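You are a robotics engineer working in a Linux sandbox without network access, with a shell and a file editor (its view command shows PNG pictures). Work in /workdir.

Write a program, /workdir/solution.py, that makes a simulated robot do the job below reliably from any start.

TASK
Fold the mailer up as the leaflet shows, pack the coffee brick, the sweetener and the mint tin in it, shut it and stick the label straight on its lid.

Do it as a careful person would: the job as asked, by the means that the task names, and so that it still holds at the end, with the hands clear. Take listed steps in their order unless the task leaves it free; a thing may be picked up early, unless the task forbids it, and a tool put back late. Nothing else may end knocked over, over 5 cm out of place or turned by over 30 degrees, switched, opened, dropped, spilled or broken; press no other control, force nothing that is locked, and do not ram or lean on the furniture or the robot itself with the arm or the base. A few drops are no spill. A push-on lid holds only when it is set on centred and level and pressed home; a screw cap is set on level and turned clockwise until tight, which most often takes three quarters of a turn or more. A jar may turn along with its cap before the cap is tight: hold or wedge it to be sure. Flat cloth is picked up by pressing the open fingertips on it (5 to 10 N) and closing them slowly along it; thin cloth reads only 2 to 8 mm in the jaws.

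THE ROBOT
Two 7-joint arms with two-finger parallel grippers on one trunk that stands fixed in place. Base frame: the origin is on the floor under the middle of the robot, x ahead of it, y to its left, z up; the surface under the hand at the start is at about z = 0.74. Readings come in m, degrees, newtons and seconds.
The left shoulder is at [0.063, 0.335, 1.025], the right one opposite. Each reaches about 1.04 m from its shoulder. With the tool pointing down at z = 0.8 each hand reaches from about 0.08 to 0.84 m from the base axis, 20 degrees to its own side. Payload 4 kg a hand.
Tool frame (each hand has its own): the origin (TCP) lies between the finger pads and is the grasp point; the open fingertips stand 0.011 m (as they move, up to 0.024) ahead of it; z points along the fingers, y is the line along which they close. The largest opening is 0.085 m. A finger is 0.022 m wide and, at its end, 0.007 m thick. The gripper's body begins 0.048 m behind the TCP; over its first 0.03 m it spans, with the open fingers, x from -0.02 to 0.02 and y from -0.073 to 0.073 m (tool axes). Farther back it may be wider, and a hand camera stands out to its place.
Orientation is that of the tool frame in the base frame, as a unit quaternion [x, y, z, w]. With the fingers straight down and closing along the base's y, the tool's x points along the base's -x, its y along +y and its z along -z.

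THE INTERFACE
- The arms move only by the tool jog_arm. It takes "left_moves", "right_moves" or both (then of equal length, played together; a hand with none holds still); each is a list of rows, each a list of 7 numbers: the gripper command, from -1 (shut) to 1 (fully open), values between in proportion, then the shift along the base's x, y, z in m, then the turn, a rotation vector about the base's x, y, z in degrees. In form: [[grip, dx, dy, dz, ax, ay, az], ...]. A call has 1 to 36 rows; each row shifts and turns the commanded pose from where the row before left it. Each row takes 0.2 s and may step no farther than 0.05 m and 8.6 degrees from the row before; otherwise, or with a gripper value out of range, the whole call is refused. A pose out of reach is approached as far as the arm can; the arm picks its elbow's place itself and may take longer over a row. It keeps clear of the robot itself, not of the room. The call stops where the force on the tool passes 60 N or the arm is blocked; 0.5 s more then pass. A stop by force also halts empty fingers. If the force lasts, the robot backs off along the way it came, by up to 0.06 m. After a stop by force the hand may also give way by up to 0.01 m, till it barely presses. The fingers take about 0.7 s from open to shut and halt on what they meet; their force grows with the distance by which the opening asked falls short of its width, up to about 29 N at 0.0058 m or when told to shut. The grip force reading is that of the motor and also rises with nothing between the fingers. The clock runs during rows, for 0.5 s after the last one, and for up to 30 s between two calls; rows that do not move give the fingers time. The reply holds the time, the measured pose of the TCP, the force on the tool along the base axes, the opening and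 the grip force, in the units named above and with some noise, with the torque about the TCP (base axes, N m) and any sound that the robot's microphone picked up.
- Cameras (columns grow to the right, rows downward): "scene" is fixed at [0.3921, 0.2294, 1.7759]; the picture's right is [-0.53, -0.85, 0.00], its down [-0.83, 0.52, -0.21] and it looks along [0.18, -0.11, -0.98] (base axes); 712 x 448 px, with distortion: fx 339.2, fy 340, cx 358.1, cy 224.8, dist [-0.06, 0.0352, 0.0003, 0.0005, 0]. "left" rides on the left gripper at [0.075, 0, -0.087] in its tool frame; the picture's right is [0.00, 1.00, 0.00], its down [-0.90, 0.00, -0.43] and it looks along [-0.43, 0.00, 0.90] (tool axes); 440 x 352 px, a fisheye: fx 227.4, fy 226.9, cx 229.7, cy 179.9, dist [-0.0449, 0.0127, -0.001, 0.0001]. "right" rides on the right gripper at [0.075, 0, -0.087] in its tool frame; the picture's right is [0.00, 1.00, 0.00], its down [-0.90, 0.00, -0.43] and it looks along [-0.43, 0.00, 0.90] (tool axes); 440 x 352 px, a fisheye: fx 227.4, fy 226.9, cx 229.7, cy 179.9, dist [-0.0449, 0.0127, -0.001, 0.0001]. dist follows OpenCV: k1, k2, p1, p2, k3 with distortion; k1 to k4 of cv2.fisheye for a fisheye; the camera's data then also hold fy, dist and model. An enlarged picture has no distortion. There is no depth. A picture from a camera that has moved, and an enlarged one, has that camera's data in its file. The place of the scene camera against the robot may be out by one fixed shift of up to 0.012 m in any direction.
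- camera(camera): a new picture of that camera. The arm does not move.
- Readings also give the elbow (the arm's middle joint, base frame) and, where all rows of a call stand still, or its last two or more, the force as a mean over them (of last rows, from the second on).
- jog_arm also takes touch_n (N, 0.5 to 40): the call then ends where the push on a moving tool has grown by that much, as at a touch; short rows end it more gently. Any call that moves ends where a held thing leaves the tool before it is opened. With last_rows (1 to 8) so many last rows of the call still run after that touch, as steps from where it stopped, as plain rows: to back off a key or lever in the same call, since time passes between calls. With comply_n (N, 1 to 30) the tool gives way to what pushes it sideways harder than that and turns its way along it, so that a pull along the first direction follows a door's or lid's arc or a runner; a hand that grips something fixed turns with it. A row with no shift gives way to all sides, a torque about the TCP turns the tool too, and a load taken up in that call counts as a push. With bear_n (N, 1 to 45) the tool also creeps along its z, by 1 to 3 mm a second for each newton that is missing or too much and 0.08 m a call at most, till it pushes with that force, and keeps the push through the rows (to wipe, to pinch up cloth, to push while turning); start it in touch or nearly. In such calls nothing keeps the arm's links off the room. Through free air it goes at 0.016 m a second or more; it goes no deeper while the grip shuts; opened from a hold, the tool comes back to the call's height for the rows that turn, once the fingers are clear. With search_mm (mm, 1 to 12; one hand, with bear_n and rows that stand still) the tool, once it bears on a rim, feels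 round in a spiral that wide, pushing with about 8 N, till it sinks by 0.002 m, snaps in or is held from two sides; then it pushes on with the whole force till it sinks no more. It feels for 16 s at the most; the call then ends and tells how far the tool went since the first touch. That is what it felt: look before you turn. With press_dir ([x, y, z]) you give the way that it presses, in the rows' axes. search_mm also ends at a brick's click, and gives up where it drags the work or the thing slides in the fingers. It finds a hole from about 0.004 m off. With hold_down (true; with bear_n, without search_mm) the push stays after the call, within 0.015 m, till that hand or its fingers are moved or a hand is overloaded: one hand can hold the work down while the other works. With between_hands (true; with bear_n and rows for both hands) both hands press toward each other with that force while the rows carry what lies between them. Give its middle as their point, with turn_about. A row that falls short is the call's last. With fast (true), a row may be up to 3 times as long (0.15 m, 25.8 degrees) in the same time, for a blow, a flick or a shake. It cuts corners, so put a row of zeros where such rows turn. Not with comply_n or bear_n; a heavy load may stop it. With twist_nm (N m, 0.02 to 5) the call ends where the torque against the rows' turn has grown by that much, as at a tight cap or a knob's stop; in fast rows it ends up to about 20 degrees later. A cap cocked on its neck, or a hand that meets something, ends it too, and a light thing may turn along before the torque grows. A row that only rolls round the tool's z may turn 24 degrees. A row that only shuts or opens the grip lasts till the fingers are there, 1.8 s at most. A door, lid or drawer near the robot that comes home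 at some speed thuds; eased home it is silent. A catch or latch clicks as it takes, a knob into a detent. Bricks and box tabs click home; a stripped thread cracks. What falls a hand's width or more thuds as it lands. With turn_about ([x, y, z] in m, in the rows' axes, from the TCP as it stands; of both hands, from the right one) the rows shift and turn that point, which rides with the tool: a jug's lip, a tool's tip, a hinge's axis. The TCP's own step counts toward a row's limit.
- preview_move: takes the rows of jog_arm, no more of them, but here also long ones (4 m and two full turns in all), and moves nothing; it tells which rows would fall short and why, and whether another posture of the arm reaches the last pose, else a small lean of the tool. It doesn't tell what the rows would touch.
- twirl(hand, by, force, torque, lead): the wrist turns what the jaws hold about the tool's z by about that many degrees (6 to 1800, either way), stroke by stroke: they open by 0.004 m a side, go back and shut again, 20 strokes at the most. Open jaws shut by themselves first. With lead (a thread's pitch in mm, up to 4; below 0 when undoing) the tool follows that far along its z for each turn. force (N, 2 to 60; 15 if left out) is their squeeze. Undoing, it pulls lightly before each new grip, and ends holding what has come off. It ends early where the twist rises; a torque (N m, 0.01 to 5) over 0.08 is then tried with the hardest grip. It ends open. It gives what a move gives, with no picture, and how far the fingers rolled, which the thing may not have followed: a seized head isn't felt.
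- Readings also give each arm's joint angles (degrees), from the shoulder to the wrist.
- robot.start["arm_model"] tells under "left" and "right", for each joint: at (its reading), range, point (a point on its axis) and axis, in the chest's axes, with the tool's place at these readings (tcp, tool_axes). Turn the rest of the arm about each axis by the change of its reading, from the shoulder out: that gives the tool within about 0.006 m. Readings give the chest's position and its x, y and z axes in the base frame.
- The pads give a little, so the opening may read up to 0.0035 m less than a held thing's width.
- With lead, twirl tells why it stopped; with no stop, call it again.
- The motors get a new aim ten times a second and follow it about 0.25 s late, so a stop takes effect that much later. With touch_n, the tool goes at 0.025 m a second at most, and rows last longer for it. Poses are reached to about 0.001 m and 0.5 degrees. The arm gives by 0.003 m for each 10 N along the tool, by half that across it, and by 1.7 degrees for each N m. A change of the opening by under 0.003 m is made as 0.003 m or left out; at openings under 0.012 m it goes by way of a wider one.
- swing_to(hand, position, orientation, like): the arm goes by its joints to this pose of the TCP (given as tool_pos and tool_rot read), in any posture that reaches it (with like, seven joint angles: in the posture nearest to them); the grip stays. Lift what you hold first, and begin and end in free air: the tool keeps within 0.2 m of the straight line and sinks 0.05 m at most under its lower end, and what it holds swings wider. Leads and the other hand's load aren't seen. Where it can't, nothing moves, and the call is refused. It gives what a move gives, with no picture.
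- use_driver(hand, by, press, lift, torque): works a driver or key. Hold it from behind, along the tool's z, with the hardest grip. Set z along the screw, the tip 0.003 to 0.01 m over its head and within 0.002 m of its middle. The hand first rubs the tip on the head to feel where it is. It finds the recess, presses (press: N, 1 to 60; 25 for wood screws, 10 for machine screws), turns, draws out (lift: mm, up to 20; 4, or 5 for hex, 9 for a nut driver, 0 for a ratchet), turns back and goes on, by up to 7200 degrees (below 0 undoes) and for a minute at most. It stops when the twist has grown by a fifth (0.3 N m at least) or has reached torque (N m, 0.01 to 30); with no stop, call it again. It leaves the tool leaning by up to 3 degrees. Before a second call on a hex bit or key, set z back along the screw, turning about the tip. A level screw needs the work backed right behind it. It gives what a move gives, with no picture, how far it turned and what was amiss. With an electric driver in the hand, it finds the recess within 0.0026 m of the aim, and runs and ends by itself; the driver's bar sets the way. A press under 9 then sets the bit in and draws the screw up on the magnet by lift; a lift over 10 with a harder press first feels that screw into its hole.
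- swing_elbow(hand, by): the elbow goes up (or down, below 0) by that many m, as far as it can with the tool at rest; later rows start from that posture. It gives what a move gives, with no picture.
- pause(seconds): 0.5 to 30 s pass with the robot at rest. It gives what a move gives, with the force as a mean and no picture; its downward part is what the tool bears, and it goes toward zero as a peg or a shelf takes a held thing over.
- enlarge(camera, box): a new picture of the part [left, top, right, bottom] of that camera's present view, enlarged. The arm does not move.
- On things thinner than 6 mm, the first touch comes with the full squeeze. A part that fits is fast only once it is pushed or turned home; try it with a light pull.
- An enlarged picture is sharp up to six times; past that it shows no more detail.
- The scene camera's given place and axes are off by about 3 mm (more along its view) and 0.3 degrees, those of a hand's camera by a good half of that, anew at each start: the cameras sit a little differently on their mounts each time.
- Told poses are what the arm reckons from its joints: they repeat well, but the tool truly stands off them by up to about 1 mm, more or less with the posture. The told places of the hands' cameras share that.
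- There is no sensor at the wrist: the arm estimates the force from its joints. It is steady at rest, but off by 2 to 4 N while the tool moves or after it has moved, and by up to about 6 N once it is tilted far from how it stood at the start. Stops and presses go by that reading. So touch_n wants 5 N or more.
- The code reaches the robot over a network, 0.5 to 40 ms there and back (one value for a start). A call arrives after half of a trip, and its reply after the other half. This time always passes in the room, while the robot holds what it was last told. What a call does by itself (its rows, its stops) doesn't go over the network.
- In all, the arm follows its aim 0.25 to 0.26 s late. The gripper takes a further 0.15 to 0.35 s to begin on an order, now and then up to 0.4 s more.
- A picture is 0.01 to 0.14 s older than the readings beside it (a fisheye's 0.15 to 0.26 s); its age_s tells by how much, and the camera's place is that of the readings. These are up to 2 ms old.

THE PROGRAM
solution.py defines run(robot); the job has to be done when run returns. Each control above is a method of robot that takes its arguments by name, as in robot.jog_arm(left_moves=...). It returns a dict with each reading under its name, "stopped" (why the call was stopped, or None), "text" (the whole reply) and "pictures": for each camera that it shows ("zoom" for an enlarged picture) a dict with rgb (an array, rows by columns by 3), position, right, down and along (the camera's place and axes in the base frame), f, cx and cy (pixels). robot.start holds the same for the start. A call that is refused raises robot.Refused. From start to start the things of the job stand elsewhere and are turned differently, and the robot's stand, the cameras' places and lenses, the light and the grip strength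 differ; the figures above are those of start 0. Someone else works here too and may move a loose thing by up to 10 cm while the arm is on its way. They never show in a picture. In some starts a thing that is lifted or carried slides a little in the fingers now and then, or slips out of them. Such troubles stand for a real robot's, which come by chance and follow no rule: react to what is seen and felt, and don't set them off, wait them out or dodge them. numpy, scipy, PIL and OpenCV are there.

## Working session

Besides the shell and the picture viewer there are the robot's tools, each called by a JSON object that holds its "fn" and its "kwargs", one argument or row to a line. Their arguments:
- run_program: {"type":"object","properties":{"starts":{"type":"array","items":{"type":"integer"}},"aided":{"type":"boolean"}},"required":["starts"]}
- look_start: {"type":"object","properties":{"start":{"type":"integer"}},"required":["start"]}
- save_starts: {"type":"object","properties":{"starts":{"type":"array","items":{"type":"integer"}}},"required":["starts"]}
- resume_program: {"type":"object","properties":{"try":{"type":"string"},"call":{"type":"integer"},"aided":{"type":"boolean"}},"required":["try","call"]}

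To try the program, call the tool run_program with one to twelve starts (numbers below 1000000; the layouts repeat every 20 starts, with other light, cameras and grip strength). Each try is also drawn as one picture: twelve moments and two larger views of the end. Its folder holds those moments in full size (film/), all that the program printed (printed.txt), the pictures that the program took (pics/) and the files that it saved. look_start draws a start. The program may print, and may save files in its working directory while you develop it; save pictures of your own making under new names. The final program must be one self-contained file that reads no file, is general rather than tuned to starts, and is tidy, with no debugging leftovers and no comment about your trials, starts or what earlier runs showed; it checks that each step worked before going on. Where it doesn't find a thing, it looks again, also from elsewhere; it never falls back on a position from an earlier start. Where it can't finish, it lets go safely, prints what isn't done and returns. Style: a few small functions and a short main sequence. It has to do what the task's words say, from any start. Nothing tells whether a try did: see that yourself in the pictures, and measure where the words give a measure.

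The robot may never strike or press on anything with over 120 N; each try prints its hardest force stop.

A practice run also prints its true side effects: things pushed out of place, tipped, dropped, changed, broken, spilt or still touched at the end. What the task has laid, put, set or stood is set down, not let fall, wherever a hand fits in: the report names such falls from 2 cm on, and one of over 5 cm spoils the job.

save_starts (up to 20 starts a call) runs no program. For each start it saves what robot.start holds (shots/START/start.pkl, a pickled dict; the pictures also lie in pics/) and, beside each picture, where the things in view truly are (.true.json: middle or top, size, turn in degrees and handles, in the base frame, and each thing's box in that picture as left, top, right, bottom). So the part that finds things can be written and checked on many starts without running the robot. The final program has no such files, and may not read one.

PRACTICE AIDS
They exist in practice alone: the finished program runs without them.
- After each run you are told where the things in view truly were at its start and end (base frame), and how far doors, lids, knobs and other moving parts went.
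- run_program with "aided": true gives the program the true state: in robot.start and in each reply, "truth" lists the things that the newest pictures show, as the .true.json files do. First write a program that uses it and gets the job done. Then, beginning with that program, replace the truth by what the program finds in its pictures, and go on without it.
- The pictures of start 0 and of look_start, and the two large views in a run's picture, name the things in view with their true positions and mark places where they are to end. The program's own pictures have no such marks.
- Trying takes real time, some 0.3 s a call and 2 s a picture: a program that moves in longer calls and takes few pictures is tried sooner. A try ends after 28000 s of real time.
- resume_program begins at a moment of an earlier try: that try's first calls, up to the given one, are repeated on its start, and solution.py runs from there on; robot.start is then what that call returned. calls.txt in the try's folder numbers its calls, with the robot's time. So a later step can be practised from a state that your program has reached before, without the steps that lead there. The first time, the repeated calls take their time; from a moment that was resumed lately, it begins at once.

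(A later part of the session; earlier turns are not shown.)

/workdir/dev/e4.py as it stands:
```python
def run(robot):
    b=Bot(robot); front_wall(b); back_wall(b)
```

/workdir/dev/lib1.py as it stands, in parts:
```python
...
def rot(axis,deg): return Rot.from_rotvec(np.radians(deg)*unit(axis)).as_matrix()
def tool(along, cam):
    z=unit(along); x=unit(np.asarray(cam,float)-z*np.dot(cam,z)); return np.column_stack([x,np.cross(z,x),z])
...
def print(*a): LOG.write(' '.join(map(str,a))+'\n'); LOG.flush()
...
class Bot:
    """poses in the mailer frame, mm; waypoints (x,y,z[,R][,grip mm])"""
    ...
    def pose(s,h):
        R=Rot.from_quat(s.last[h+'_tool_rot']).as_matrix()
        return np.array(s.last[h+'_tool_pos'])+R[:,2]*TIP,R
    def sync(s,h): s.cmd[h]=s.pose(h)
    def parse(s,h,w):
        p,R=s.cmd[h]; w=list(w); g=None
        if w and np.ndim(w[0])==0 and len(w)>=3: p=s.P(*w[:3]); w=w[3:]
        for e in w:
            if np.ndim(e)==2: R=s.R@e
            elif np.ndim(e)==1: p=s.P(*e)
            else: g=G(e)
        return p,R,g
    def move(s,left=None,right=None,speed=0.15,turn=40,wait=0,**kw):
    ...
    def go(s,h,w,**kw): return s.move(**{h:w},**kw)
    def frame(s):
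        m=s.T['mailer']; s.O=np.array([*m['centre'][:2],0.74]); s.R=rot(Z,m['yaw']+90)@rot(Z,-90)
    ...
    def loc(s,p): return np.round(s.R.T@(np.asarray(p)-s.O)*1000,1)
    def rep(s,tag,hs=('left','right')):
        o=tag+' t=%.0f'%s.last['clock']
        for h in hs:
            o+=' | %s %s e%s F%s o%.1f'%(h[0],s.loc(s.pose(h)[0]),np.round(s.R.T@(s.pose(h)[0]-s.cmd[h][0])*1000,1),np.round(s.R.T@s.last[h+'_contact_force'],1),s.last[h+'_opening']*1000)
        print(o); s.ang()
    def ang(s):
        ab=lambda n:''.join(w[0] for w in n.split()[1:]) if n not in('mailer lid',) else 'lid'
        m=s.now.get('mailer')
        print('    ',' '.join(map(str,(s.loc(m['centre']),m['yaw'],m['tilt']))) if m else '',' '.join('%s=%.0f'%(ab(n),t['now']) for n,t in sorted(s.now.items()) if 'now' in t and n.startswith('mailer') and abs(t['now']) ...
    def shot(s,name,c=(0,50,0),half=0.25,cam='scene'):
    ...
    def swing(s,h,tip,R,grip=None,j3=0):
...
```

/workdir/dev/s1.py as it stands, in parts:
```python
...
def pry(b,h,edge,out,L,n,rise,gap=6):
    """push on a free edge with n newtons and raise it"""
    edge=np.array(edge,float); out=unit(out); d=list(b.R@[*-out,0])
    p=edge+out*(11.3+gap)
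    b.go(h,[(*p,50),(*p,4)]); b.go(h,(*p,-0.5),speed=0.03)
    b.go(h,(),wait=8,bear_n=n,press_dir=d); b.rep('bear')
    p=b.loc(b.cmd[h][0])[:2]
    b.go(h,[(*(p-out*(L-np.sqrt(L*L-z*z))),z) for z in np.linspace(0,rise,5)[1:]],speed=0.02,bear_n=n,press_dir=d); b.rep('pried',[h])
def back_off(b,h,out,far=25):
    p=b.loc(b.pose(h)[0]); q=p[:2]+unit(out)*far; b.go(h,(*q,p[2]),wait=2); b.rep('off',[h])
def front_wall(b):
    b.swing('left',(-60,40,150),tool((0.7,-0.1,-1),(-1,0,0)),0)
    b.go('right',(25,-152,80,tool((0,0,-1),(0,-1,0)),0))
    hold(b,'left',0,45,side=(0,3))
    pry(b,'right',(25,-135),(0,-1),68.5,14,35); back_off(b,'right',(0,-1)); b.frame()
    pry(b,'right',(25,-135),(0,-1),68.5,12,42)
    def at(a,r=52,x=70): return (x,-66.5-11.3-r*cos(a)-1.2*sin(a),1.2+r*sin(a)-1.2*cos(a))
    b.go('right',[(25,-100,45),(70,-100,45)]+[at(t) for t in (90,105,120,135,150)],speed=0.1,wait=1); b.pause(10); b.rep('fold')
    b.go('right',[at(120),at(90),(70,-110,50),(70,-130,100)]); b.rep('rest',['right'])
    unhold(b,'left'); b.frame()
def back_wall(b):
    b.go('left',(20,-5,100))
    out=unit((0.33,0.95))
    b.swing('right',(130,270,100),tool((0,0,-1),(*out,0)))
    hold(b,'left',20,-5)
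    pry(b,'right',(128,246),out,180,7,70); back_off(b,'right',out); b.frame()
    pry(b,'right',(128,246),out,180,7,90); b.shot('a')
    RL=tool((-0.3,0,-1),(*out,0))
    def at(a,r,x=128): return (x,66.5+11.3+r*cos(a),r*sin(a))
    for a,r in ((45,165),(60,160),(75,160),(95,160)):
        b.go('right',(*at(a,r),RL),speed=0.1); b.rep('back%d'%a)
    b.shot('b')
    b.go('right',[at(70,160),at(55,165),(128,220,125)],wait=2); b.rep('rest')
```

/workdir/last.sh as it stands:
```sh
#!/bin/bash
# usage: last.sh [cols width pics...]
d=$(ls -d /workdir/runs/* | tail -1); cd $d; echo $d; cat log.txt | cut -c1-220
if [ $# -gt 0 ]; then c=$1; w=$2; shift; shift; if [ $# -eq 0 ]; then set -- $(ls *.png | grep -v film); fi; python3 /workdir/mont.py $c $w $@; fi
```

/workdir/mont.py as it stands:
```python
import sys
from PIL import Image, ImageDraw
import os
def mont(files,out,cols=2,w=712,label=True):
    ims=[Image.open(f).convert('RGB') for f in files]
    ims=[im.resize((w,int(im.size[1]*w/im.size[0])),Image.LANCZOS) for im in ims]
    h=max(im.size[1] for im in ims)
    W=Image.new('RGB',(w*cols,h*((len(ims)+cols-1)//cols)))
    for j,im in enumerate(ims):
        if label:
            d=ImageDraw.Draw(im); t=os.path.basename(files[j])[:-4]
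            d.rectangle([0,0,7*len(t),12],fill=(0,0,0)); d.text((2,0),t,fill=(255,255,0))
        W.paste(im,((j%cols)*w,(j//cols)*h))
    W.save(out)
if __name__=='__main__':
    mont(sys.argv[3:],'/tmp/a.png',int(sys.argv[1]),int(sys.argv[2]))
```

{"fn": "run_program", "kwargs": {
  "starts": [2],
  "aided": true
}}

```text
start 2: the program ran to its end; ended at 97 s after 42 calls; force stops 0; side effects: parcel is still touched; picture: runs/018_start2/film.png
truly, at the start (base frame, m): mailer middle [0.445, -0.063, 0.741], turned -80.0 degrees; coffee brick middle [0.381, 0.233, 0.751], turned -73.0 degrees; mailer inside top [0.449, -0.063, 0.743], turned -80.0 degrees; sweetener middle [0.478, 0.256, 0.75], turned 18.0 degrees; mint tin middle [0.58, 0.189, 0.75], turned -108.0 degrees; label middle [0.611, -0.319, 0.815], turned -100.0 degrees; mailer right outer wall middle [0.469, -0.199, 0.741], turned to 0.0 degrees (shut 90.0, open 0.0); mailer right wall top middle [0.476, -0.236, 0.741], turned to 0.0 degrees (shut 90.0, open 0.0); mailer right back ear middle [0.566, -0.174, 0.741], turned to 0.0 degrees (shut 90.0, open 0.0); mailer right inner wall middle [0.483, -0.273, 0.741], turned to 0.0 degrees (shut 90.0, open 0.0); mailer right front ear middle [0.37, -0.209, 0.741], turned to -0.0 degrees (shut 90.0, open 0.0); label feeder middle [0.646, -0.325, 0.777], turned -100.0 degrees; mailer left back ear middle [0.52, 0.082, 0.741], turned to 0.0 degrees (shut 90.0, open 0.0); mailer left inner wall middle [0.407, 0.146, 0.741], turned to 0.0 degrees (shut 90.0, open 0.0); mailer back wall middle [0.544, -0.045, 0.741], turned to -0.0 degrees (shut 90.0, open 0.0); mailer left lid wing middle [0.622, 0.089, 0.741], turned to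 0.0 degrees (shut 90.0, open 0.0)
truly, at the end (base frame, m): mailer middle [0.447, -0.064, 0.741], turned -79.0 degrees; coffee brick middle [0.381, 0.233, 0.751], turned -73.0 degrees; mailer inside top [0.451, -0.064, 0.743], turned -79.0 degrees; sweetener middle [0.478, 0.256, 0.75], turned 18.0 degrees; mint tin middle [0.58, 0.189, 0.75], turned -108.0 degrees; label middle [0.611, -0.319, 0.815], turned -100.0 degrees; mailer front wall middle [0.348, -0.083, 0.745], turned to 6.0 degrees (shut 90.0, open 0.0); mailer back wall middle [0.546, -0.045, 0.742], turned to 1.3 degrees (shut 90.0, open 0.0); mailer right outer wall middle [0.473, -0.2, 0.742], turned to 0.0 degrees (shut 90.0, open 0.0); mailer left outer wall middle [0.421, 0.071, 0.742], turned to 0.0 degrees (shut 90.0, open 0.0); mailer right lid wing middle [0.667, -0.142, 0.743], turned to -0.4 degrees (shut 90.0, open 0.0); mailer right front ear middle [0.374, -0.211, 0.745], turned to 0.0 degrees (shut 90.0, open 0.0); mailer right back ear middle [0.57, -0.173, 0.742], turned to -0.0 degrees (shut 90.0, open 0.0); mailer left front ear middle [0.325, 0.044, 0.745], turned to 0.0 degrees (shut 90.0, open 0.0); mailer right wall top middle [0.48, -0.237, 0.742], turned to -0.0 degrees (shut 90.0, open 0.0); mailer left back ear middle [0.52, 0.082, 0.742], turned to -0.0 degrees (shut 90.0, open 0.0)
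truly, parts that move: mailer right outer wall turns from 90 (shut) to 0 (open) degrees: 0 at the start, 0 to 0.1 on the way, 0 at the end; mailer right wall top turns from 90 (shut) to 0 (open) degrees: 0 at the start, 0 to 0 on the way, -0 at the end; mailer right back ear turns from 90 (shut) to 0 (open) degrees: 0 at the start, 0 to 0 on the way, -0 at the end; mailer right inner wall turns from 90 (shut) to 0 (open) degrees: 0 at the start, 0 to 0 on the way, -0 at the end; mailer right front ear turns from 90 (shut) to 0 (open) degrees: -0 at the start, -0 to -0 on the way, 0 at the end; mailer left back ear turns from 90 (shut) to 0 (open) degrees: 0 at the start, 0 to 0 on the way, -0 at the end; mailer left inner wall turns from 90 (shut) to 0 (open) degrees: 0 at the start, 0 to 0 on the way, 0 at the end; mailer back wall turns from 90 (shut) to 0 (open) degrees: -0 at the start, -0 to 1.3 on the way, 1.3 at the end
```

```bash
cd /workdir; ./last.sh 2 600
```

```text
/workdir/runs/018_start2
   swing left [40.5, 32.6, 32.4, 107.0, -66.6, 57.1, -70.3]
bear t=26 | l [ 1.  46.1  9. ] e[ 5.3  7.5 22.1] F[-0.1  4.2 33.5] o0.0 | r [  25.3 -144.8   -0.5] e[0. 0. 0.] F[ -0.8 -14.9   4. ] o0.0
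     [1.2 0.8 1. ] -80.0 0 
pried t=28 | r [  26.6 -134.8   34.3] e[0. 0. 0.] F[  1.7 -11.3   1.5] o0.0
     [1.3 1.8 1. ] -79.0 0 fw=30
off t=30 | r [  24.7 -152.5   34.8] e[-1.9  7.3  0.5] F[ 0.6 -0.1  1. ] o0.0
     [1.3 1.8 1. ] -79.0 0 fw=9
bear t=34 | l [ 0.4 45.1  9.1] e[ 5.4  8.2 22.2] F[ 0.5  5.1 32.8] o0.0 | r [  23.2 -140.2    3.4] e[0. 0. 0.] F[ -0.3 -11.4  11.7] o0.0
     [0. 0. 1.] -79.0 0 
pried t=37 | r [ 23.4 -84.8  39.2] e[0. 0. 0.] F[ 0.2 -0.4  0.3] o0.0
     [0. 0. 1.] -79.0 0 fw=6
fold t=50 | l [ 0.5 45.   9.1] e[ 5.5  8.1 22.2] F[ 0.2  4.6 33.2] o0.0 | r [ 69.7 -32.9  28. ] e[-0.3  0.5 -0.2] F[ 0.7 -0.6  1.9] o0.0
     [0. 0. 1.] -79.0 0 fw=6
rest t=52 | r [  70.  -130.3   99.2] e[ 0.  -0.3 -0.8] F[0.2 0.5 0.3] o0.0
     [0. 0. 1.] -79.0 0 fw=6
   swing right [18.8, 67.6, 17.6, 25.1, -16.5, 88.5, -19.5]
bear t=73 | l [20.4 -4.7  9. ] e[ 6.3  3.9 21. ] F[-0.4  0.1 33.1] o0.0 | r [131.8 257.1   0.9] e[0. 0. 0.] F[1.7 5.8 2.2] o0.0
     [0. 0. 1.] -79.0 0 fw=6
pried t=78 | r [126.7 242.   68. ] e[0. 0. 0.] F[-0.6 -0.8  0.5] o0.0
     [0. 0. 1.] -79.0 0 fw=6
off t=79 | r [134.4 266.1  68. ] e[-0.5  0.5  0. ] F[ 0.4 -0.6 -1. ] o0.0
     [0. 0. 1.] -79.0 0 fw=6
bear t=83 | l [20.3 -4.6  9. ] e[ 6.2  4.  21. ] F[-0.4  0.1 33.3] o0.0 | r [131.6 257.1   0.8] e[0. 0. 0.] F[2.3 6.4 1.9] o0.0
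     [0. 0. 1.] -79.0 0 fw=6
pried t=88 | r [123.2 233.5  88.9] e[0. 0. 0.] F[ 0.9 -0.4 -0.1] o0.0
     [0. 0. 1.] -79.0 0 fw=6 lid=-2
back45 t=90 | l [20.2 -4.7  9. ] e[ 6.1  3.9 21. ] F[-0.4  0.2 32.8] o0.0 | r [128.8 194.2 116.8] e[ 0.8 -0.2  0.2] F[0.5 0.  0.3] o0.0
     [0. 0. 1.] -79.0 0 fw=6
back60 t=91 | l [20.2 -4.7  9. ] e[ 6.1  3.9 21. ] F[-0.5  0.1 33.3] o0.0 | r [128.5 157.1 138.2] e[ 0.5 -0.7 -0.4] F[0.  0.1 0.2] o0.0
     [0. 0. 1.] -79.0 0 fw=6
back75 t=93 | l [20.2 -4.7  9. ] e[ 6.1  3.9 21. ] F[-0.5  0.1 33.2] o0.0 | r [129.4 120.  154.5] e[ 1.4  0.8 -0.1] F[ 0.9  0.4 -0.5] o0.0
     [0. 0. 1.] -79.0 0 fw=6
back95 t=94 | l [20.2 -4.7  9. ] e[ 6.1  3.9 21. ] F[-0.5  0.2 33.2] o0.0 | r [128.9  64.5 160. ] e[0.9 0.7 0.6] F[0.7 0.6 0.6] o0.0
     [0. 0. 1.] -79.0 0 fw=6
rest t=97 | l [20.2 -4.7  9. ] e[ 6.1  3.9 21. ] F[-0.4  0.1 33.1] o0.0 | r [128.9 220.4 125.4] e[0.9 0.4 0.4] F[ 0.4  0.2 -0.5] o0.0
     [0. 0. 1.] -79.0 0 fw=6
```

```bash
cd /workdir; python3 - <<'E'
s=open('dev/s1.py').read()
s=s.replace("b.go(h,(*q,p[2]),wait=2); b.rep('off',[h])","b.go(h,(*q,p[2]),wait=2); b.sync(h); b.rep('off',[h])")
s=s.replace("b.go(h,(*p,-0.5),speed=0.03)","b.go(h,(*p,-1.5),speed=0.03,wait=1); b.rep('down',[h])")
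s=s.replace("    pry(b,'right',(25,-135),(0,-1),68.5,12,42)\n","    pry(b,'right',(25,-135),(0,-1),68.5,12,42); back_off(b,'right',(0,-1),30)\n")
s=s.replace("[(25,-100,45),(70,-100,45)]","[(25,-150,15),(25,-130,25),(25,-100,45),(70,-100,45)]")
i=s.index("    pry(b,'right',(128,246),out,180,7,70)")
s=s[:i]+'''    h='right'; d=list(b.R@[*-out,0]); p=np.array((128,246))+out*17.3
    for n in (8,11,14):
        b.go(h,[(*p,50),(*p,4)]); b.rep('above',[h]); b.go(h,(*p,-1.5),speed=0.03,wait=1); b.rep('down',[h])
        b.go(h,(),wait=8,bear_n=n,press_dir=d); b.rep('bear',[h])
        for dz in (3,3,6,10,20,20):
            q=b.loc(b.cmd[h][0]); b.go(h,(q[0],q[1],q[2]+dz),speed=0.02,bear_n=n,press_dir=d); b.rep('up',[h])
        back_off(b,h,out,45); b.frame()
'''
open('dev/s1.py','w').write(s)
s=open('dev/lib1.py').read()
s=s.replace("print(o); s.ang()","print(o,'||',s.ang())").replace("        print('    ',' '.join(map(str,(s.loc(m['centre']),m['yaw'],m['tilt']))) if m else '',' '.join(","        return (' '.join(map(str,(s.loc(m['centre'])[:2],m['yaw'],m['tilt']))) if m else '')+' '+(' '.join(")
open('dev/lib1.py','w').write(s)
E
cat dev/lib1.py dev/s1.py dev/e4.py > solution.py; python3 -c "import ast;ast.parse(open('solution.py').read())"
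```

```text
(no output)
```

{"fn": "run_program", "kwargs": {
  "starts": [2],
  "aided": true
}}

```text
start 2: the program crashed; ended at 59 s after 23 calls; force stops 0; side effects: none; picture: runs/019_start2/film.png
truly, at the start (base frame, m): mailer middle [0.445, -0.063, 0.741], turned -80.0 degrees; coffee brick middle [0.381, 0.233, 0.751], turned -73.0 degrees; mailer inside top [0.449, -0.063, 0.743], turned -80.0 degrees; sweetener middle [0.478, 0.256, 0.75], turned 18.0 degrees; mint tin middle [0.58, 0.189, 0.75], turned -108.0 degrees; label middle [0.611, -0.319, 0.815], turned -100.0 degrees; mailer right outer wall middle [0.469, -0.199, 0.741], turned to 0.0 degrees (shut 90.0, open 0.0); mailer right wall top middle [0.476, -0.236, 0.741], turned to 0.0 degrees (shut 90.0, open 0.0); mailer right back ear middle [0.566, -0.174, 0.741], turned to 0.0 degrees (shut 90.0, open 0.0); mailer right inner wall middle [0.483, -0.273, 0.741], turned to 0.0 degrees (shut 90.0, open 0.0); mailer right front ear middle [0.37, -0.209, 0.741], turned to -0.0 degrees (shut 90.0, open 0.0); label feeder middle [0.646, -0.325, 0.777], turned -100.0 degrees; mailer left back ear middle [0.52, 0.082, 0.741], turned to 0.0 degrees (shut 90.0, open 0.0); mailer left inner wall middle [0.407, 0.146, 0.741], turned to 0.0 degrees (shut 90.0, open 0.0); mailer back wall middle [0.544, -0.045, 0.741], turned to -0.0 degrees (shut 90.0, open 0.0); mailer left lid wing middle [0.622, 0.089, 0.741], turned to 0.0 degrees (shut 90.0, open 0.0)
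truly, at the end (base frame, m): mailer middle [0.45, -0.064, 0.741], turned -78.0 degrees; coffee brick middle [0.381, 0.233, 0.751], turned -73.0 degrees; mailer inside top [0.454, -0.063, 0.743], turned -78.0 degrees; sweetener middle [0.478, 0.256, 0.75], turned 18.0 degrees; mint tin middle [0.58, 0.189, 0.75], turned -108.0 degrees; label middle [0.611, -0.319, 0.815], turned -100.0 degrees; mailer front wall middle [0.382, -0.078, 0.776], turned to 84.9 degrees (shut 90.0, open 0.0); mailer right front ear middle [0.406, -0.206, 0.774], turned to -6.8 degrees (shut 90.0, open 0.0); mailer back wall middle [0.549, -0.043, 0.742], turned to 0.0 degrees (shut 90.0, open 0.0); mailer left front ear middle [0.352, 0.048, 0.774], turned to -6.8 degrees (shut 90.0, open 0.0); mailer right outer wall middle [0.479, -0.199, 0.742], turned to 0.1 degrees (shut 90.0, open 0.0); mailer left outer wall middle [0.422, 0.071, 0.742], turned to 0.1 degrees (shut 90.0, open 0.0); mailer right back ear middle [0.575, -0.171, 0.742], turned to 0.2 degrees (shut 90.0, open 0.0); mailer right wall top middle [0.486, -0.236, 0.742], turned to -0.0 degrees (shut 90.0, open 0.0); mailer left back ear middle [0.521, 0.084, 0.742], turned to 0.1 degrees (shut 90.0, open 0.0); mailer left wall top middle [0.414, 0.108, 0.742], turned to -0.0 degrees (shut 90.0, open 0.0)
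truly, parts that move: mailer right outer wall turns from 90 (shut) to 0 (open) degrees: 0 at the start, 0 to 0.1 on the way, 0.1 at the end; mailer right wall top turns from 90 (shut) to 0 (open) degrees: 0 at the start, 0 to 0 on the way, -0 at the end; mailer right back ear turns from 90 (shut) to 0 (open) degrees: 0 at the start, 0 to 0.3 on the way, 0.2 at the end; mailer right inner wall turns from 90 (shut) to 0 (open) degrees: 0 at the start, 0 to 0 on the way, 0 at the end; mailer right front ear turns from 90 (shut) to 0 (open) degrees: -0 at the start, -19.2 to -0 on the way, -6.8 at the end; mailer left back ear turns from 90 (shut) to 0 (open) degrees: 0 at the start, 0 to 0.1 on the way, 0.1 at the end; mailer left inner wall turns from 90 (shut) to 0 (open) degrees: 0 at the start, 0 to 0 on the way, 0 at the end; mailer back wall turns from 90 (shut) to 0 (open) degrees: -0 at the start, -0 to -0 on the way, 0 at the end
Traceback (most recent call last):
  File "solution.py", line 166, in run
    b=Bot(robot); front_wall(b); back_wall(b)
                                 ~~~~~~~~~^^^
  File "solution.py", line 156, in back_wall
    b.swing('right',(130,270,100),tool((0,0,-1),(*out,0)))
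    ~~~~~~~^^^^^^^^^^^^^^^^^^^^^^^^^^^^^^^^^^^^^^^^^^^^^^^
  File "solution.py", line 112, in swing
    r=s.note(s.r.swing_to(hand=h,position=list(map(float,t)),orientation=list(map(float,Rot.from_matrix(R).as_quat())),like=[float(j1),40,j3,85,0,55,0]))
             ~~~~~~~~~~~~^^^^^^^^^^^^^^^^^^^^^^^^^^^^^^^^^^^^^^^^^^^^^^^^^^^^^^^^^^^^^^^^^^^^^^^^^^^^^^^^^^^^^^^^^^^^^^^^^^^^^^^^^^^^^^^^^^^^^^^^^^^^^^^
Refused: it found no way there; nothing moved
```

```bash
cd /workdir; ./last.sh
```

```text
/workdir/runs/019_start2
   swing left [40.1, 32.5, 31.7, 107.0, -66.3, 56.8, -70.4]
down t=24 | r [  25.1 -151.7   -1.7] e[ 0.1  0.6 -0.2] F[ 0.  -0.3  1. ] o0.0 || [1.2 0.8] -80.0 0 
bear t=27 | l [ 1.3 45.6  9.2] e[ 4.7  7.2 22.2] F[-1.4  3.1 33.9] o0.0 | r [  25.5 -144.7   -1.6] e[0. 0. 0.] F[  0.  -14.1   4.5] o0.0 || [1.2 0.8] -80.0 0 
pried t=30 | r [  27.1 -134.5   33.4] e[0. 0. 0.] F[  0.8 -12.6   1.9] o0.0 || [2.3 1.6] -79.0 0 fw=30
off t=31 | r [  25.4 -151.7   34.9] e[0. 0. 0.] F[0.9 0.3 0.3] o0.0 || [2.3 1.6] -79.0 0 fw=9
down t=33 | r [  24.4 -153.    -2.1] e[-0.6 -0.7 -0.6] F[-0.1 -0.6  1.5] o0.0 || [0. 0.] -79.0 0 fw=9
bear t=35 | l [-0.1 45.2  9.2] e[ 5.   8.4 22.2] F[-0.6  4.8 33.3] o0.0 | r [  24.6 -144.6   -2.8] e[0. 0. 0.] F[ -1.6 -13.4   2.3] o0.0 || [0.2 1. ] -79.0 0 fw=8
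pried t=39 | r [  24.7 -120.8   41.9] e[0. 0. 0.] F[-0.1 -4.5 -0.6] o0.0 || [0.2 1. ] -79.0 0 fw=51
off t=40 | r [  24.6 -147.7   43.5] e[0. 0. 0.] F[-0.   0.4  0.7] o0.0 || [0.2 1. ] -79.0 0 fw=21
fold t=54 | l [-1.  47.3  9.1] e[ 4.  10.4 22.2] F[-1.   6.8 32.9] o0.0 | r [ 69.1 -34.8  31.1] e[-0.9 -1.5  2.9] F[ 0.2 -4.8  8.9] o0.0 || [-0.2  4.1] -78.0 0 fw=143 lfe=-19 rfe=-19
rest t=56 | r [  70.9 -130.    99.6] e[ 0.9  0.  -0.4] F[-1.5 -0.  -0.1] o0.0 || [-0.2  4.1] -78.0 0 fw=85 lfe=-7 rfe=-7
```

```bash
cd /workdir; python3 - <<'E'
s=open('dev/s1.py').read()
s=s.replace("def front_wall(b):\n    b.swing('left',(-60,40,150),tool((0.7,-0.1,-1),(-1,0,0)),0)\n    b.go('right',(25,-152,80,tool((0,0,-1),(0,-1,0)),0))\n",
'''def slide(b,xy,yaw):
    b.swing('left',(-140,0,120),tool((0.5,0,-1),(-1,0,0)),0); b.swing('right',(140,0,120),tool((-0.5,0,-1),(1,0,0)),0)
    b.move(left=[(-140,0,15),(-140,0,0)],right=[(140,0,15),(140,0,0)],speed=0.1,wait=1); b.rep('press')
    O,R=b.O,b.R; a=yaw-np.degrees(np.arctan2(R[1,0],R[0,0])); d=b.loc([*xy,0.74])
    path=lambda s:[tuple(d*t+rot(Z,a*t)@[s*140,0,0]) for t in np.linspace(0,1,6)[1:]]
    b.move(left=path(-1),right=path(1),speed=0.06,wait=1); b.rep('slid')
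    b.move(left=(*path(-1)[-1][:2],100),right=(*path(1)[-1][:2],100)); b.frame(); print(b.T['mailer']['centre'],b.T['mailer']['yaw'])
def front_wall(b):
    b.move(left=(-20,40,100,tool((0.7,-0.1,-1),(-1,0,0))),right=[(100,-140,100,tool((0,0,-1),(1,-1,0))),(25,-152,80,tool((0,0,-1),(0,-1,0)))])
''')
s=s.replace("b.swing('right',(130,270,100),tool((0,0,-1),(*out,0)))","b.swing('right',(130,270,60),tool((0,0,-1),(*out,0)))")
open('dev/s1.py','w').write(s)
E
cat > dev/e4.py <<'E'
def run(robot):
    b=Bot(robot); slide(b,(0.42,-0.05),-90); front_wall(b); back_wall(b)
E
cat dev/lib1.py dev/s1.py dev/e4.py > solution.py; python3 -c "import ast;ast.parse(open('solution.py').read())"
```

```text
(no output)
```

{"fn": "run_program", "kwargs": {
  "starts": [2],
  "aided": true
}}

```text
start 2: the program crashed; ended at 74 s after 28 calls; force stops 1, the hardest at 60 N; side effects: none; picture: runs/020_start2/film.png
truly, at the start (base frame, m): mailer middle [0.445, -0.063, 0.741], turned -80.0 degrees; coffee brick middle [0.381, 0.233, 0.751], turned -73.0 degrees; mailer inside top [0.449, -0.063, 0.743], turned -80.0 degrees; sweetener middle [0.478, 0.256, 0.75], turned 18.0 degrees; mint tin middle [0.58, 0.189, 0.75], turned -108.0 degrees; label middle [0.611, -0.319, 0.815], turned -100.0 degrees; mailer right outer wall middle [0.469, -0.199, 0.741], turned to 0.0 degrees (shut 90.0, open 0.0); mailer right wall top middle [0.476, -0.236, 0.741], turned to 0.0 degrees (shut 90.0, open 0.0); mailer right back ear middle [0.566, -0.174, 0.741], turned to 0.0 degrees (shut 90.0, open 0.0); mailer right inner wall middle [0.483, -0.273, 0.741], turned to 0.0 degrees (shut 90.0, open 0.0); mailer right front ear middle [0.37, -0.209, 0.741], turned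 to -0.0 degrees (shut 90.0, open 0.0); label feeder middle [0.646, -0.325, 0.777], turned -100.0 degrees; mailer left back ear middle [0.52, 0.082, 0.741], turned to 0.0 degrees (shut 90.0, open 0.0); mailer left inner wall middle [0.407, 0.146, 0.741], turned to 0.0 degrees (shut 90.0, open 0.0); mailer back wall middle [0.544, -0.045, 0.741], turned to -0.0 degrees (shut 90.0, open 0.0); mailer left lid wing middle [0.622, 0.089, 0.741], turned to 0.0 degrees (shut 90.0, open 0.0)
truly, at the end (base frame, m): mailer middle [0.483, -0.054, 0.741], turned -76.0 degrees; coffee brick middle [0.382, 0.238, 0.751], turned -74.0 degrees; mailer inside top [0.486, -0.053, 0.743], turned -76.0 degrees; sweetener middle [0.478, 0.256, 0.75], turned 18.0 degrees; mint tin middle [0.58, 0.189, 0.75], turned -108.0 degrees; label middle [0.611, -0.319, 0.815], turned -100.0 degrees; mailer front wall middle [0.389, -0.078, 0.757], turned to 26.8 degrees (shut 90.0, open 0.0); mailer back wall middle [0.581, -0.029, 0.741], turned to -0.0 degrees (shut 90.0, open 0.0); mailer right front ear middle [0.422, -0.203, 0.756], turned to 0.0 degrees (shut 90.0, open 0.0); mailer right outer wall middle [0.517, -0.187, 0.742], turned to 0.2 degrees (shut 90.0, open 0.0); mailer right back ear middle [0.611, -0.155, 0.742], turned to 0.3 degrees (shut 90.0, open 0.0); mailer left outer wall middle [0.448, 0.08, 0.742], turned to 0.0 degrees (shut 90.0, open 0.0); mailer right wall top middle [0.526, -0.224, 0.742], turned to 0.4 degrees (shut 90.0, open 0.0); mailer left front ear middle [0.357, 0.048, 0.756], turned to 0.0 degrees (shut 90.0, open 0.0); mailer left back ear middle [0.547, 0.097, 0.742], turned to 0.1 degrees (shut 90.0, open 0.0); mailer left wall top middle [0.439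, 0.117, 0.742], turned to 0.3 degrees (shut 90.0, open 0.0)
truly, parts that move: mailer right outer wall turns from 90 (shut) to 0 (open) degrees: 0 at the start, -0.1 to 0.2 on the way, 0.2 at the end; mailer right wall top turns from 90 (shut) to 0 (open) degrees: 0 at the start, 0 to 0.8 on the way, 0.4 at the end; mailer right back ear turns from 90 (shut) to 0 (open) degrees: 0 at the start, 0 to 0.3 on the way, 0.3 at the end; mailer right inner wall turns from 90 (shut) to 0 (open) degrees: 0 at the start, 0 to 0 on the way, 0 at the end; mailer right front ear turns from 90 (shut) to 0 (open) degrees: -0 at the start, -0 to 0.1 on the way, 0 at the end; mailer left back ear turns from 90 (shut) to 0 (open) degrees: 0 at the start, 0 to 0.1 on the way, 0.1 at the end; mailer left inner wall turns from 90 (shut) to 0 (open) degrees: 0 at the start, 0 to 0 on the way, -0 at the end; mailer back wall turns from 90 (shut) to 0 (open) degrees: -0 at the start, -0 to 1.2 on the way, -0 at the end
Traceback (most recent call last):
  File "solution.py", line 172, in run
    b=Bot(robot); slide(b,(0.42,-0.05),-90); front_wall(b); back_wall(b)
                                                            ~~~~~~~~~^^^
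  File "solution.py", line 162, in back_wall
    b.swing('right',(130,270,60),tool((0,0,-1),(*out,0)))
    ~~~~~~~^^^^^^^^^^^^^^^^^^^^^^^^^^^^^^^^^^^^^^^^^^^^^^
  File "solution.py", line 112, in swing
    r=s.note(s.r.swing_to(hand=h,position=list(map(float,t)),orientation=list(map(float,Rot.from_matrix(R).as_quat())),like=[float(j1),40,j3,85,0,55,0]))
             ~~~~~~~~~~~~^^^^^^^^^^^^^^^^^^^^^^^^^^^^^^^^^^^^^^^^^^^^^^^^^^^^^^^^^^^^^^^^^^^^^^^^^^^^^^^^^^^^^^^^^^^^^^^^^^^^^^^^^^^^^^^^^^^^^^^^^^^^^^^
Refused: it found no way there; nothing moved
```

```bash
cd /workdir; ./last.sh
```

```text
/workdir/runs/020_start2
   swing left [42.2, 25.4, 32.6, 121.5, -61.9, 43.8, -64.1]
   swing right [16.1, 32.9, 27.1, 105.6, -45.4, 63.4, -43.5]
press t=27 | l [-139.7   -0.6    7.7] e[ 0.3 -0.6  7.7] F[-1.8 -2.  19.9] o0.0 | r [140.2   0.1   7.8] e[0.2 0.1 7.8] F[ 1.1 -4.3 18.8] o0.0 || [0. 0.] -80.0 0 
slid t=28 | l [-150.1    1.9    7.6] e[ 4.8 -0.   7.6] F[ 5.4 -0.3 16.8] o0.0 | r [124.7 -40.2   7.6] e[4.  6.5 7.6] F[ 5.   7.1 18.6] o0.0 || [-10.3 -12.4] -85.0 0 
[0.429, -0.054, 0.742] -86.0
down t=41 | r [  25.2 -153.    -1.2] e[ 0.2 -0.7  0.3] F[0.  0.3 1.1] o0.0 || [0.1 1. ] -86.0 0 
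bear t=43 | l [ 0.3 45.7  9.2] e[ 4.4  7.  21.3] F[ 1.   3.9 33.8] o0.0 | r [  25.  -144.8   -1. ] e[0. 0. 0.] F[ -0.6 -13.8   4. ] o0.0 || [0.1 1. ] -86.0 0 
pried t=46 | r [  26.5 -134.8   33.4] e[0. 0. 0.] F[  0.8 -11.8   1.5] o0.0 || [1.1 1.9] -85.0 0 fw=30
off t=47 | r [  25.5 -151.9   35. ] e[0. 0. 0.] F[0.3 0.2 0.9] o0.0 || [1.1 1.9] -85.0 0 fw=9
down t=50 | r [  24.7 -152.1   -2.3] e[-0.3  0.2 -0.8] F[ 0.6 -0.7  0.8] o0.0 || [0. 0.] -85.0 0 fw=9
bear t=52 | l [ 0.1 45.   9. ] e[ 4.7  8.1 21.1] F[ 1.5  5.1 33.3] o0.0 | r [  24.9 -144.9   -2.1] e[0. 0. 0.] F[  0.  -12.4   3.2] o0.0 || [0. 0.] -85.0 0 fw=8
pried t=55 | r [  24.9 -122.2   41. ] e[0. 0. 0.] F[-0.4 -5.2 -0.1] o0.0 || [0. 0.] -85.0 0 fw=50
off t=56 | r [  25.1 -148.2   41.7] e[0. 0. 0.] F[-0.2  0.2  0.5] o0.0 || [0. 0.] -85.0 0 fw=21
   STOP stopped in row 7 (left hand): the force on the tool passed its limit at 60 N (the readings
fold t=69 | l [-1.3 48.2 10. ] e[ 3.3 11.3 22.1] F[0.6 2.5 4.4] o0.0 | r [  25.4 -124.5   37.5] e[-0.2  0.1  0.2] F[ 0.4 -2.2  0.7] o0.0 || [-0.5  6.1] -84.0 1 fw=38
rest t=71 | r [  69.2 -129.2  101.2] e[-0.8  0.8  1.2] F[-0.2  1.1  0.9] o0.0 || [ 3.5 51.9] -76.0 0 fw=27
```

```bash
cd /workdir; python3 - <<'E'
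s=open('dev/s1.py').read()
s=s.replace("pry(b,'right',(25,-135),(0,-1),68.5,12,42); back_off(b,'right',(0,-1),30)","pry(b,'right',(25,-135),(0,-1),68.5,12,46); p=b.loc(b.cmd['right'][0]); b.go('right',[(25,p[1]+15,50),(25,-72,50)],speed=0.06); b.rep('over'); back_off(b,'right',(0,-1),70); b.frame()")
s=s.replace("[(25,-150,15),(25,-130,25),(25,-100,45),(70,-100,45)]","[(70,-140,38),(70,-100,45)]")
s=s.replace("    b.move(left=path(-1),right=path(1),speed=0.06,wait=1); b.rep('slid')\n","""    b.move(left=path(-1),right=path(1),speed=0.06,wait=1); b.rep('slid')
    for i in range(2):
        e={h:np.array(path(s)[-1])-b.loc(b.pose(h)[0]) for h,s in (('left',-1),('right',1))}
        b.move(**{h:tuple(b.loc(b.cmd[h][0])+e[h]*[1,1,0]) for h in e},speed=0.06,wait=1); b.rep('slid')
    b.move(left=path(-1)[-1],right=path(1)[-1],speed=0.06)
""")
open('dev/s1.py','w').write(s)
E
cat dev/lib1.py dev/s1.py dev/e4.py > solution.py; python3 -c "import ast;ast.parse(open('solution.py').read())"
```

```text
(no output)
```

{"fn": "run_program", "kwargs": {
  "starts": [2],
  "aided": true
}}

```text
start 2: the program ran to its end; ended at 130 s after 66 calls; force stops 0; side effects: parcel is still touched; picture: runs/021_start2/film.png
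truly, at the start (base frame, m): mailer middle [0.445, -0.063, 0.741], turned -80.0 degrees; coffee brick middle [0.381, 0.233, 0.751], turned -73.0 degrees; mailer inside top [0.449, -0.063, 0.743], turned -80.0 degrees; sweetener middle [0.478, 0.256, 0.75], turned 18.0 degrees; mint tin middle [0.58, 0.189, 0.75], turned -108.0 degrees; label middle [0.611, -0.319, 0.815], turned -100.0 degrees; mailer right outer wall middle [0.469, -0.199, 0.741], turned to 0.0 degrees (shut 90.0, open 0.0); mailer right wall top middle [0.476, -0.236, 0.741], turned to 0.0 degrees (shut 90.0, open 0.0); mailer right back ear middle [0.566, -0.174, 0.741], turned to 0.0 degrees (shut 90.0, open 0.0); mailer right inner wall middle [0.483, -0.273, 0.741], turned to 0.0 degrees (shut 90.0, open 0.0); mailer right front ear middle [0.37, -0.209, 0.741], turned to -0.0 degrees (shut 90.0, open 0.0); label feeder middle [0.646, -0.325, 0.777], turned -100.0 degrees; mailer left back ear middle [0.52, 0.082, 0.741], turned to 0.0 degrees (shut 90.0, open 0.0); mailer left inner wall middle [0.407, 0.146, 0.741], turned to 0.0 degrees (shut 90.0, open 0.0); mailer back wall middle [0.544, -0.045, 0.741], turned to -0.0 degrees (shut 90.0, open 0.0); mailer left lid wing middle [0.622, 0.089, 0.741], turned to 0.0 degrees (shut 90.0, open 0.0)
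truly, at the end (base frame, m): mailer middle [0.428, -0.053, 0.741], turned -86.0 degrees; coffee brick middle [0.382, 0.239, 0.751], turned -74.0 degrees; mailer inside top [0.432, -0.053, 0.743], turned -86.0 degrees; sweetener middle [0.478, 0.256, 0.75], turned 18.0 degrees; mint tin middle [0.58, 0.189, 0.75], turned -108.0 degrees; label middle [0.611, -0.319, 0.815], turned -100.0 degrees; mailer front wall middle [0.36, -0.058, 0.776], turned to 87.0 degrees (shut 90.0, open 0.0); mailer back wall middle [0.529, -0.047, 0.742], turned to 0.5 degrees (shut 90.0, open 0.0); mailer right lid wing middle [0.636, -0.158, 0.742], turned to -0.1 degrees (shut 90.0, open 0.0); mailer right outer wall middle [0.436, -0.191, 0.741], turned to 0.0 degrees (shut 90.0, open 0.0); mailer right front ear middle [0.361, -0.187, 0.774], turned to -12.2 degrees (shut 90.0, open 0.0); mailer left outer wall middle [0.419, 0.084, 0.742], turned to 0.3 degrees (shut 90.0, open 0.0); mailer left front ear middle [0.345, 0.071, 0.774], turned to -12.2 degrees (shut 90.0, open 0.0); mailer tuck flap middle [0.723, -0.035, 0.742], turned to 0.2 degrees (shut 90.0, open 0.0); mailer right back ear middle [0.535, -0.177, 0.742], turned to 0.0 degrees (shut 90.0, open 0.0); mailer right wall top middle [0.439, -0.229, 0.742], turned to 0.6 degrees (shut 90.0, open 0.0)
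truly, parts that move: mailer right outer wall turns from 90 (shut) to 0 (open) degrees: 0 at the start, -0.1 to 0 on the way, 0 at the end; mailer right wall top turns from 90 (shut) to 0 (open) degrees: 0 at the start, 0 to 0.8 on the way, 0.6 at the end; mailer right back ear turns from 90 (shut) to 0 (open) degrees: 0 at the start, 0 to 0 on the way, 0 at the end; mailer right inner wall turns from 90 (shut) to 0 (open) degrees: 0 at the start, 0 to 0 on the way, -0 at the end; mailer right front ear turns from 90 (shut) to 0 (open) degrees: -0 at the start, -27.9 to 0.1 on the way, -12.2 at the end; mailer left back ear turns from 90 (shut) to 0 (open) degrees: 0 at the start, 0 to 0 on the way, 0 at the end; mailer left inner wall turns from 90 (shut) to 0 (open) degrees: 0 at the start, 0 to 0 on the way, -0 at the end; mailer back wall turns from 90 (shut) to 0 (open) degrees: -0 at the start, -0 to 11.4 on the way, 0.5 at the end
```

```bash
cd /workdir; ./last.sh
```

```text
/workdir/runs/021_start2
   swing left [42.5, 25.1, 32.6, 121.6, -61.7, 43.4, -64.4]
   swing right [16.0, 32.7, 26.8, 105.8, -45.2, 62.9, -43.9]
press t=27 | l [-139.9   -0.2    7.6] e[ 0.1 -0.2  7.6] F[-1.9 -1.3 19.8] o0.0 | r [139.3  -0.2   7.5] e[-0.7 -0.2  7.5] F[-0.4 -2.6 18.7] o0.0 || [0. 0.] -80.0 0 
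slid t=29 | l [-150.3    2.1    7.5] e[4.7 0.2 7.5] F[ 5.1 -2.5 17.5] o0.0 | r [124.3 -40.1   7.6] e[3.5 6.6 7.6] F[ 3.   7.2 16.8] o0.0 || [-10.3 -12.4] -85.0 0 
slid t=30 | l [-153.8    2.1    7.6] e[5.9 0.4 7.6] F[ 7.4 -1.5 16. ] o0.0 | r [120.6 -47.5   7.7] e[3.3 5.8 7.7] F[ 3.9  5.6 19.2] o0.0 || [-12.8 -15. ] -86.0 0 
slid t=31 | l [-153.8    2.1    7.7] e[7.1 0.6 7.7] F[ 9.6 -0.6 15.1] o0.0 | r [120.4 -47.6   7.7] e[3.  5.  7.7] F[ 4.6  4.4 19.7] o0.0 || [-12.8 -15. ] -86.0 0 
[0.428, -0.053, 0.742] -86.0
down t=44 | r [  25.4 -153.    -1.1] e[ 0.4 -0.7  0.4] F[ 0.8 -0.8  1.8] o0.0 || [0. 0.] -86.0 0 
bear t=47 | l [ 0.6 45.4  9. ] e[ 4.   7.8 21.1] F[-0.5  1.8 33. ] o0.0 | r [  25.4 -145.7   -1.9] e[0. 0. 0.] F[  0.3 -14.3   5.1] o0.0 || [0. 0.] -86.0 0 
pried t=50 | r [  26.5 -135.2   33.9] e[0. 0. 0.] F[  1.6 -12.5   2.4] o0.0 || [1.1 0.9] -86.0 0 fw=31
off t=51 | r [  25.9 -151.9   35.7] e[0. 0. 0.] F[-0.6  0.4  0.5] o0.0 || [1.1 0.9] -86.0 0 fw=10
down t=53 | r [  24.7 -153.1   -1.7] e[-0.3 -0.8 -0.2] F[ 0.4 -0.   0.6] o0.0 || [0. 0.] -86.0 0 fw=10
bear t=55 | l [-0.3 45.3  9. ] e[ 4.2  8.7 21.1] F[ 0.   3.  32.6] o0.0 | r [  24.4 -144.6   -2.4] e[0. 0. 0.] F[ -0.6 -11.3   2.2] o0.0 || [0. 0.] -86.0 0 fw=9
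pried t=58 | r [  24.8 -115.3   45.7] e[0. 0. 0.] F[-1.3 -4.8  1.6] o0.0 || [0. 0.] -86.0 0 fw=57
over t=60 | l [-0.3 45.3  9. ] e[ 4.2  8.7 21.1] F[-0.   2.8 32.6] o0.0 | r [ 25.1 -71.8  50.9] e[0.1 0.2 0.9] F[ 0.9 -5.   1.7] o0.0 || [0. 0.] -86.0 0 fw=97
off t=62 | r [  25.1 -139.8   51.7] e[0. 0. 0.] F[0.4 1.3 0.6] o0.0 || [0. 0.] -86.0 0 fw=46
fold t=75 | l [-0.3 45.3  9. ] e[ 4.2  8.7 21.1] F[ 0.   3.1 32.6] o0.0 | r [ 69.9 -34.4  30.4] e[-0.1 -1.   2.2] F[-0.2 -5.5  8.1] o0.0 || [0. 0.] -86.0 0 fw=147 lfe=-28 rfe=-28
rest t=77 | r [  70.4 -130.2  100.1] e[ 0.4 -0.2  0.1] F[ 0.4  0.3 -0.6] o0.0 || [0. 0.] -86.0 0 fw=87 lfe=-12 rfe=-12
   swing right [21.4, 61.7, 20.6, 47.0, -18.7, 73.8, -21.0]
above t=94 | r [133.4 262.6   3.9] e[-0.3  0.2 -0.1] F[-0.2 -0.7  0.6] o0.0 || [1.1 0.9] -86.0 0 fw=87 lfe=-12 rfe=-12
down t=95 | r [133.4 262.3   0.6] e[-0.3 -0.1  2.1] F[ 0.1 -0.7  3.5] o0.0 || [1.1 0.9] -86.0 0 fw=87 lfe=-12 rfe=-12
bear t=97 | r [132.2 257.6   0.8] e[0. 0. 0.] F[0.1 8.5 1.5] o0.0 || [1.1 0.9] -86.0 0 fw=87 lfe=-12 rfe=-12
up t=98 | r [132.2 257.7   2.7] e[0. 0. 0.] F[0.2 9.2 0.2] o0.0 || [1.1 0.9] -86.0 0 fw=87 lfe=-12 rfe=-12
up t=99 | r [132.2 257.4   5.4] e[0. 0. 0.] F[ 1.7  8.2 -0.8] o0.0 || [1.1 0.9] -86.0 0 fw=87 lfe=-12 rfe=-12
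up t=100 | r [132.4 257.1  11.5] e[0. 0. 0.] F[ 1.4  6.3 -0.6] o0.0 || [1.1 0.9] -86.0 0 bw=2 fw=87 lfe=-12 lid=2 rfe=-12
up t=101 | r [132.4 256.1  21.5] e[0. 0. 0.] F[ 2.   7.1 -0.4] o0.0 || [1.1 0.9] -86.0 0 bw=4 fw=87 lfe=-12 lid=4 rfe=-12 rlw=3
up t=102 | r [132.4 252.9  40.7] e[0. 0. 0.] F[ 3.1  5.2 -1.1] o0.0 || [ 1.  -0.1] -86.0 0 bw=8 fw=87 lfe=-12 lid=7 rfe=-12 rlw=5
up t=104 | r [127.9 246.2  60.5] e[0. 0. 0.] F[-0.1  0.8 -0.1] o0.0 || [ 1.  -0.1] -86.0 0 fw=87 lfe=-12 rfe=-12
off t=105 | r [143.4 289.1  60.5] e[0. 0. 0.] F[-0.4 -0.6  0. ] o0.0 || [ 1.  -0.1] -86.0 0 fw=87 lfe=-12 rfe=-12
above t=106 | r [133.2 262.6   4.3] e[-0.5  0.2  0.3] F[-0.2  0.4  0.9] o0.0 || [0. 0.] -86.0 0 fw=87 lfe=-12 rfe=-12
down t=108 | r [133.5 262.9   0.6] e[-0.2  0.5  2.1] F[-0.  -0.3  2.4] o0.0 || [0. 0.] -86.0 0 fw=87 lfe=-12 rfe=-12
bear t=110 | r [131.7 257.2   1. ] e[0. 0. 0.] F[ 2.1 10.2  2.6] o0.0 || [0. 0.] -86.0 0 fw=87 lfe=-12 rfe=-12
up t=110 | r [132.3 256.1   3. ] e[0. 0. 0.] F[ 2.3  9.  -0.1] o0.0 || [-1.   0.1] -86.0 0 fw=87 lfe=-12 rfe=-12
up t=111 | r [132.5 256.    5.8] e[0. 0. 0.] F[3.9 9.9 0.2] o0.0 || [-1.   0.1] -86.0 0 fw=87 lfe=-12 rfe=-12
up t=112 | r [132.6 255.8  12.6] e[0. 0. 0.] F[ 3.2  8.9 -1.2] o0.0 || [-1.   0.1] -86.0 0 bw=2 fw=87 lfe=-12 lid=2 rfe=-12 rlw=2
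up t=113 | r [132.4 254.4  21.5] e[0. 0. 0.] F[4.6 8.3 0.4] o0.0 || [-1.   0.1] -86.0 0 bw=4 fw=87 lfe=-12 lid=4 rfe=-12 rlw=4
up t=115 | r [132.4 250.9  41.5] e[0. 0. 0.] F[4.5 7.4 0.6] o0.0 || [-1.   0.1] -86.0 0 bw=7 fw=87 lfe=-12 lid=8 rfe=-12 rlw=6
up t=116 | r [132.  245.   59.8] e[0. 0. 0.] F[ 5.5  3.7 -0.4] o0.0 || [-1.   0.1] -86.0 0 bw=11 fw=87 lfe=-12 lid=10 rfe=-12 rlw=9
off t=118 | r [141.3 284.6  60.8] e[0. 0. 0.] F[ 0.9 -0.1  1.6] o0.0 || [-1.   0.1] -86.0 0 fw=87 lfe=-12 rfe=-12
above t=119 | r [133.6 262.6   3.9] e[-0.1  0.3 -0.1] F[-0.2 -0.8  0.9] o0.0 || [0. 0.] -86.0 0 fw=87 lfe=-12 rfe=-12
down t=120 | r [134.1 262.    0.6] e[ 0.4 -0.3  2.1] F[0.2 0.2 5.4] o0.0 || [0. 0.] -86.0 0 fw=87 lfe=-12 rfe=-12
bear t=122 | r [132.8 255.3   1. ] e[0. 0. 0.] F[ 3.3 13.1  0.3] o0.0 || [-0.1 -1. ] -86.0 0 fw=87 lfe=-12 rfe=-12
up t=123 | r [133.  254.9   3.9] e[0. 0. 0.] F[ 4.2 11.7 -0.1] o0.0 || [-0.1 -1. ] -86.0 0 fw=87 lfe=-12 rfe=-12
up t=124 | r [132.9 255.2   7.2] e[0. 0. 0.] F[ 5.1 11.6 -0.1] o0.0 || [-0.1 -1. ] -86.0 0 fw=87 lfe=-12 rfe=-12
up t=124 | r [133.  254.4  12.8] e[0. 0. 0.] F[ 5.1 12.7  0. ] o0.0 || [-0.1 -1. ] -86.0 0 bw=2 fw=87 lfe=-12 lid=2 rfe=-12 rlw=2
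up t=126 | r [132.9 253.3  22.9] e[0. 0. 0.] F[ 5.1 12.1  0.3] o0.0 || [-0.1 -1. ] -86.0 0 bw=3 fw=87 lfe=-12 lid=5 rfe=-12 rlw=3
up t=127 | r [132.8 249.4  42.5] e[0. 0. 0.] F[5.3 8.  0.6] o0.0 || [-0.1 -1. ] -86.0 0 bw=7 fw=87 lfe=-12 lid=9 rfe=-12 rlw=6
up t=129 | r [132.7 243.5  61.1] e[0. 0. 0.] F[7.7 7.4 0.7] o0.0 || [-0.1 -1. ] -86.0 0 bw=11 fw=87 lfe=-12 lid=12 rfe=-12 rlw=9
off t=130 | r [140.  281.6  60.3] e[0. 0. 0.] F[-0.9 -2.   0.8] o0.0 || [-0.1 -1. ] -86.0 0 fw=87 lfe=-12 rfe=-12
```

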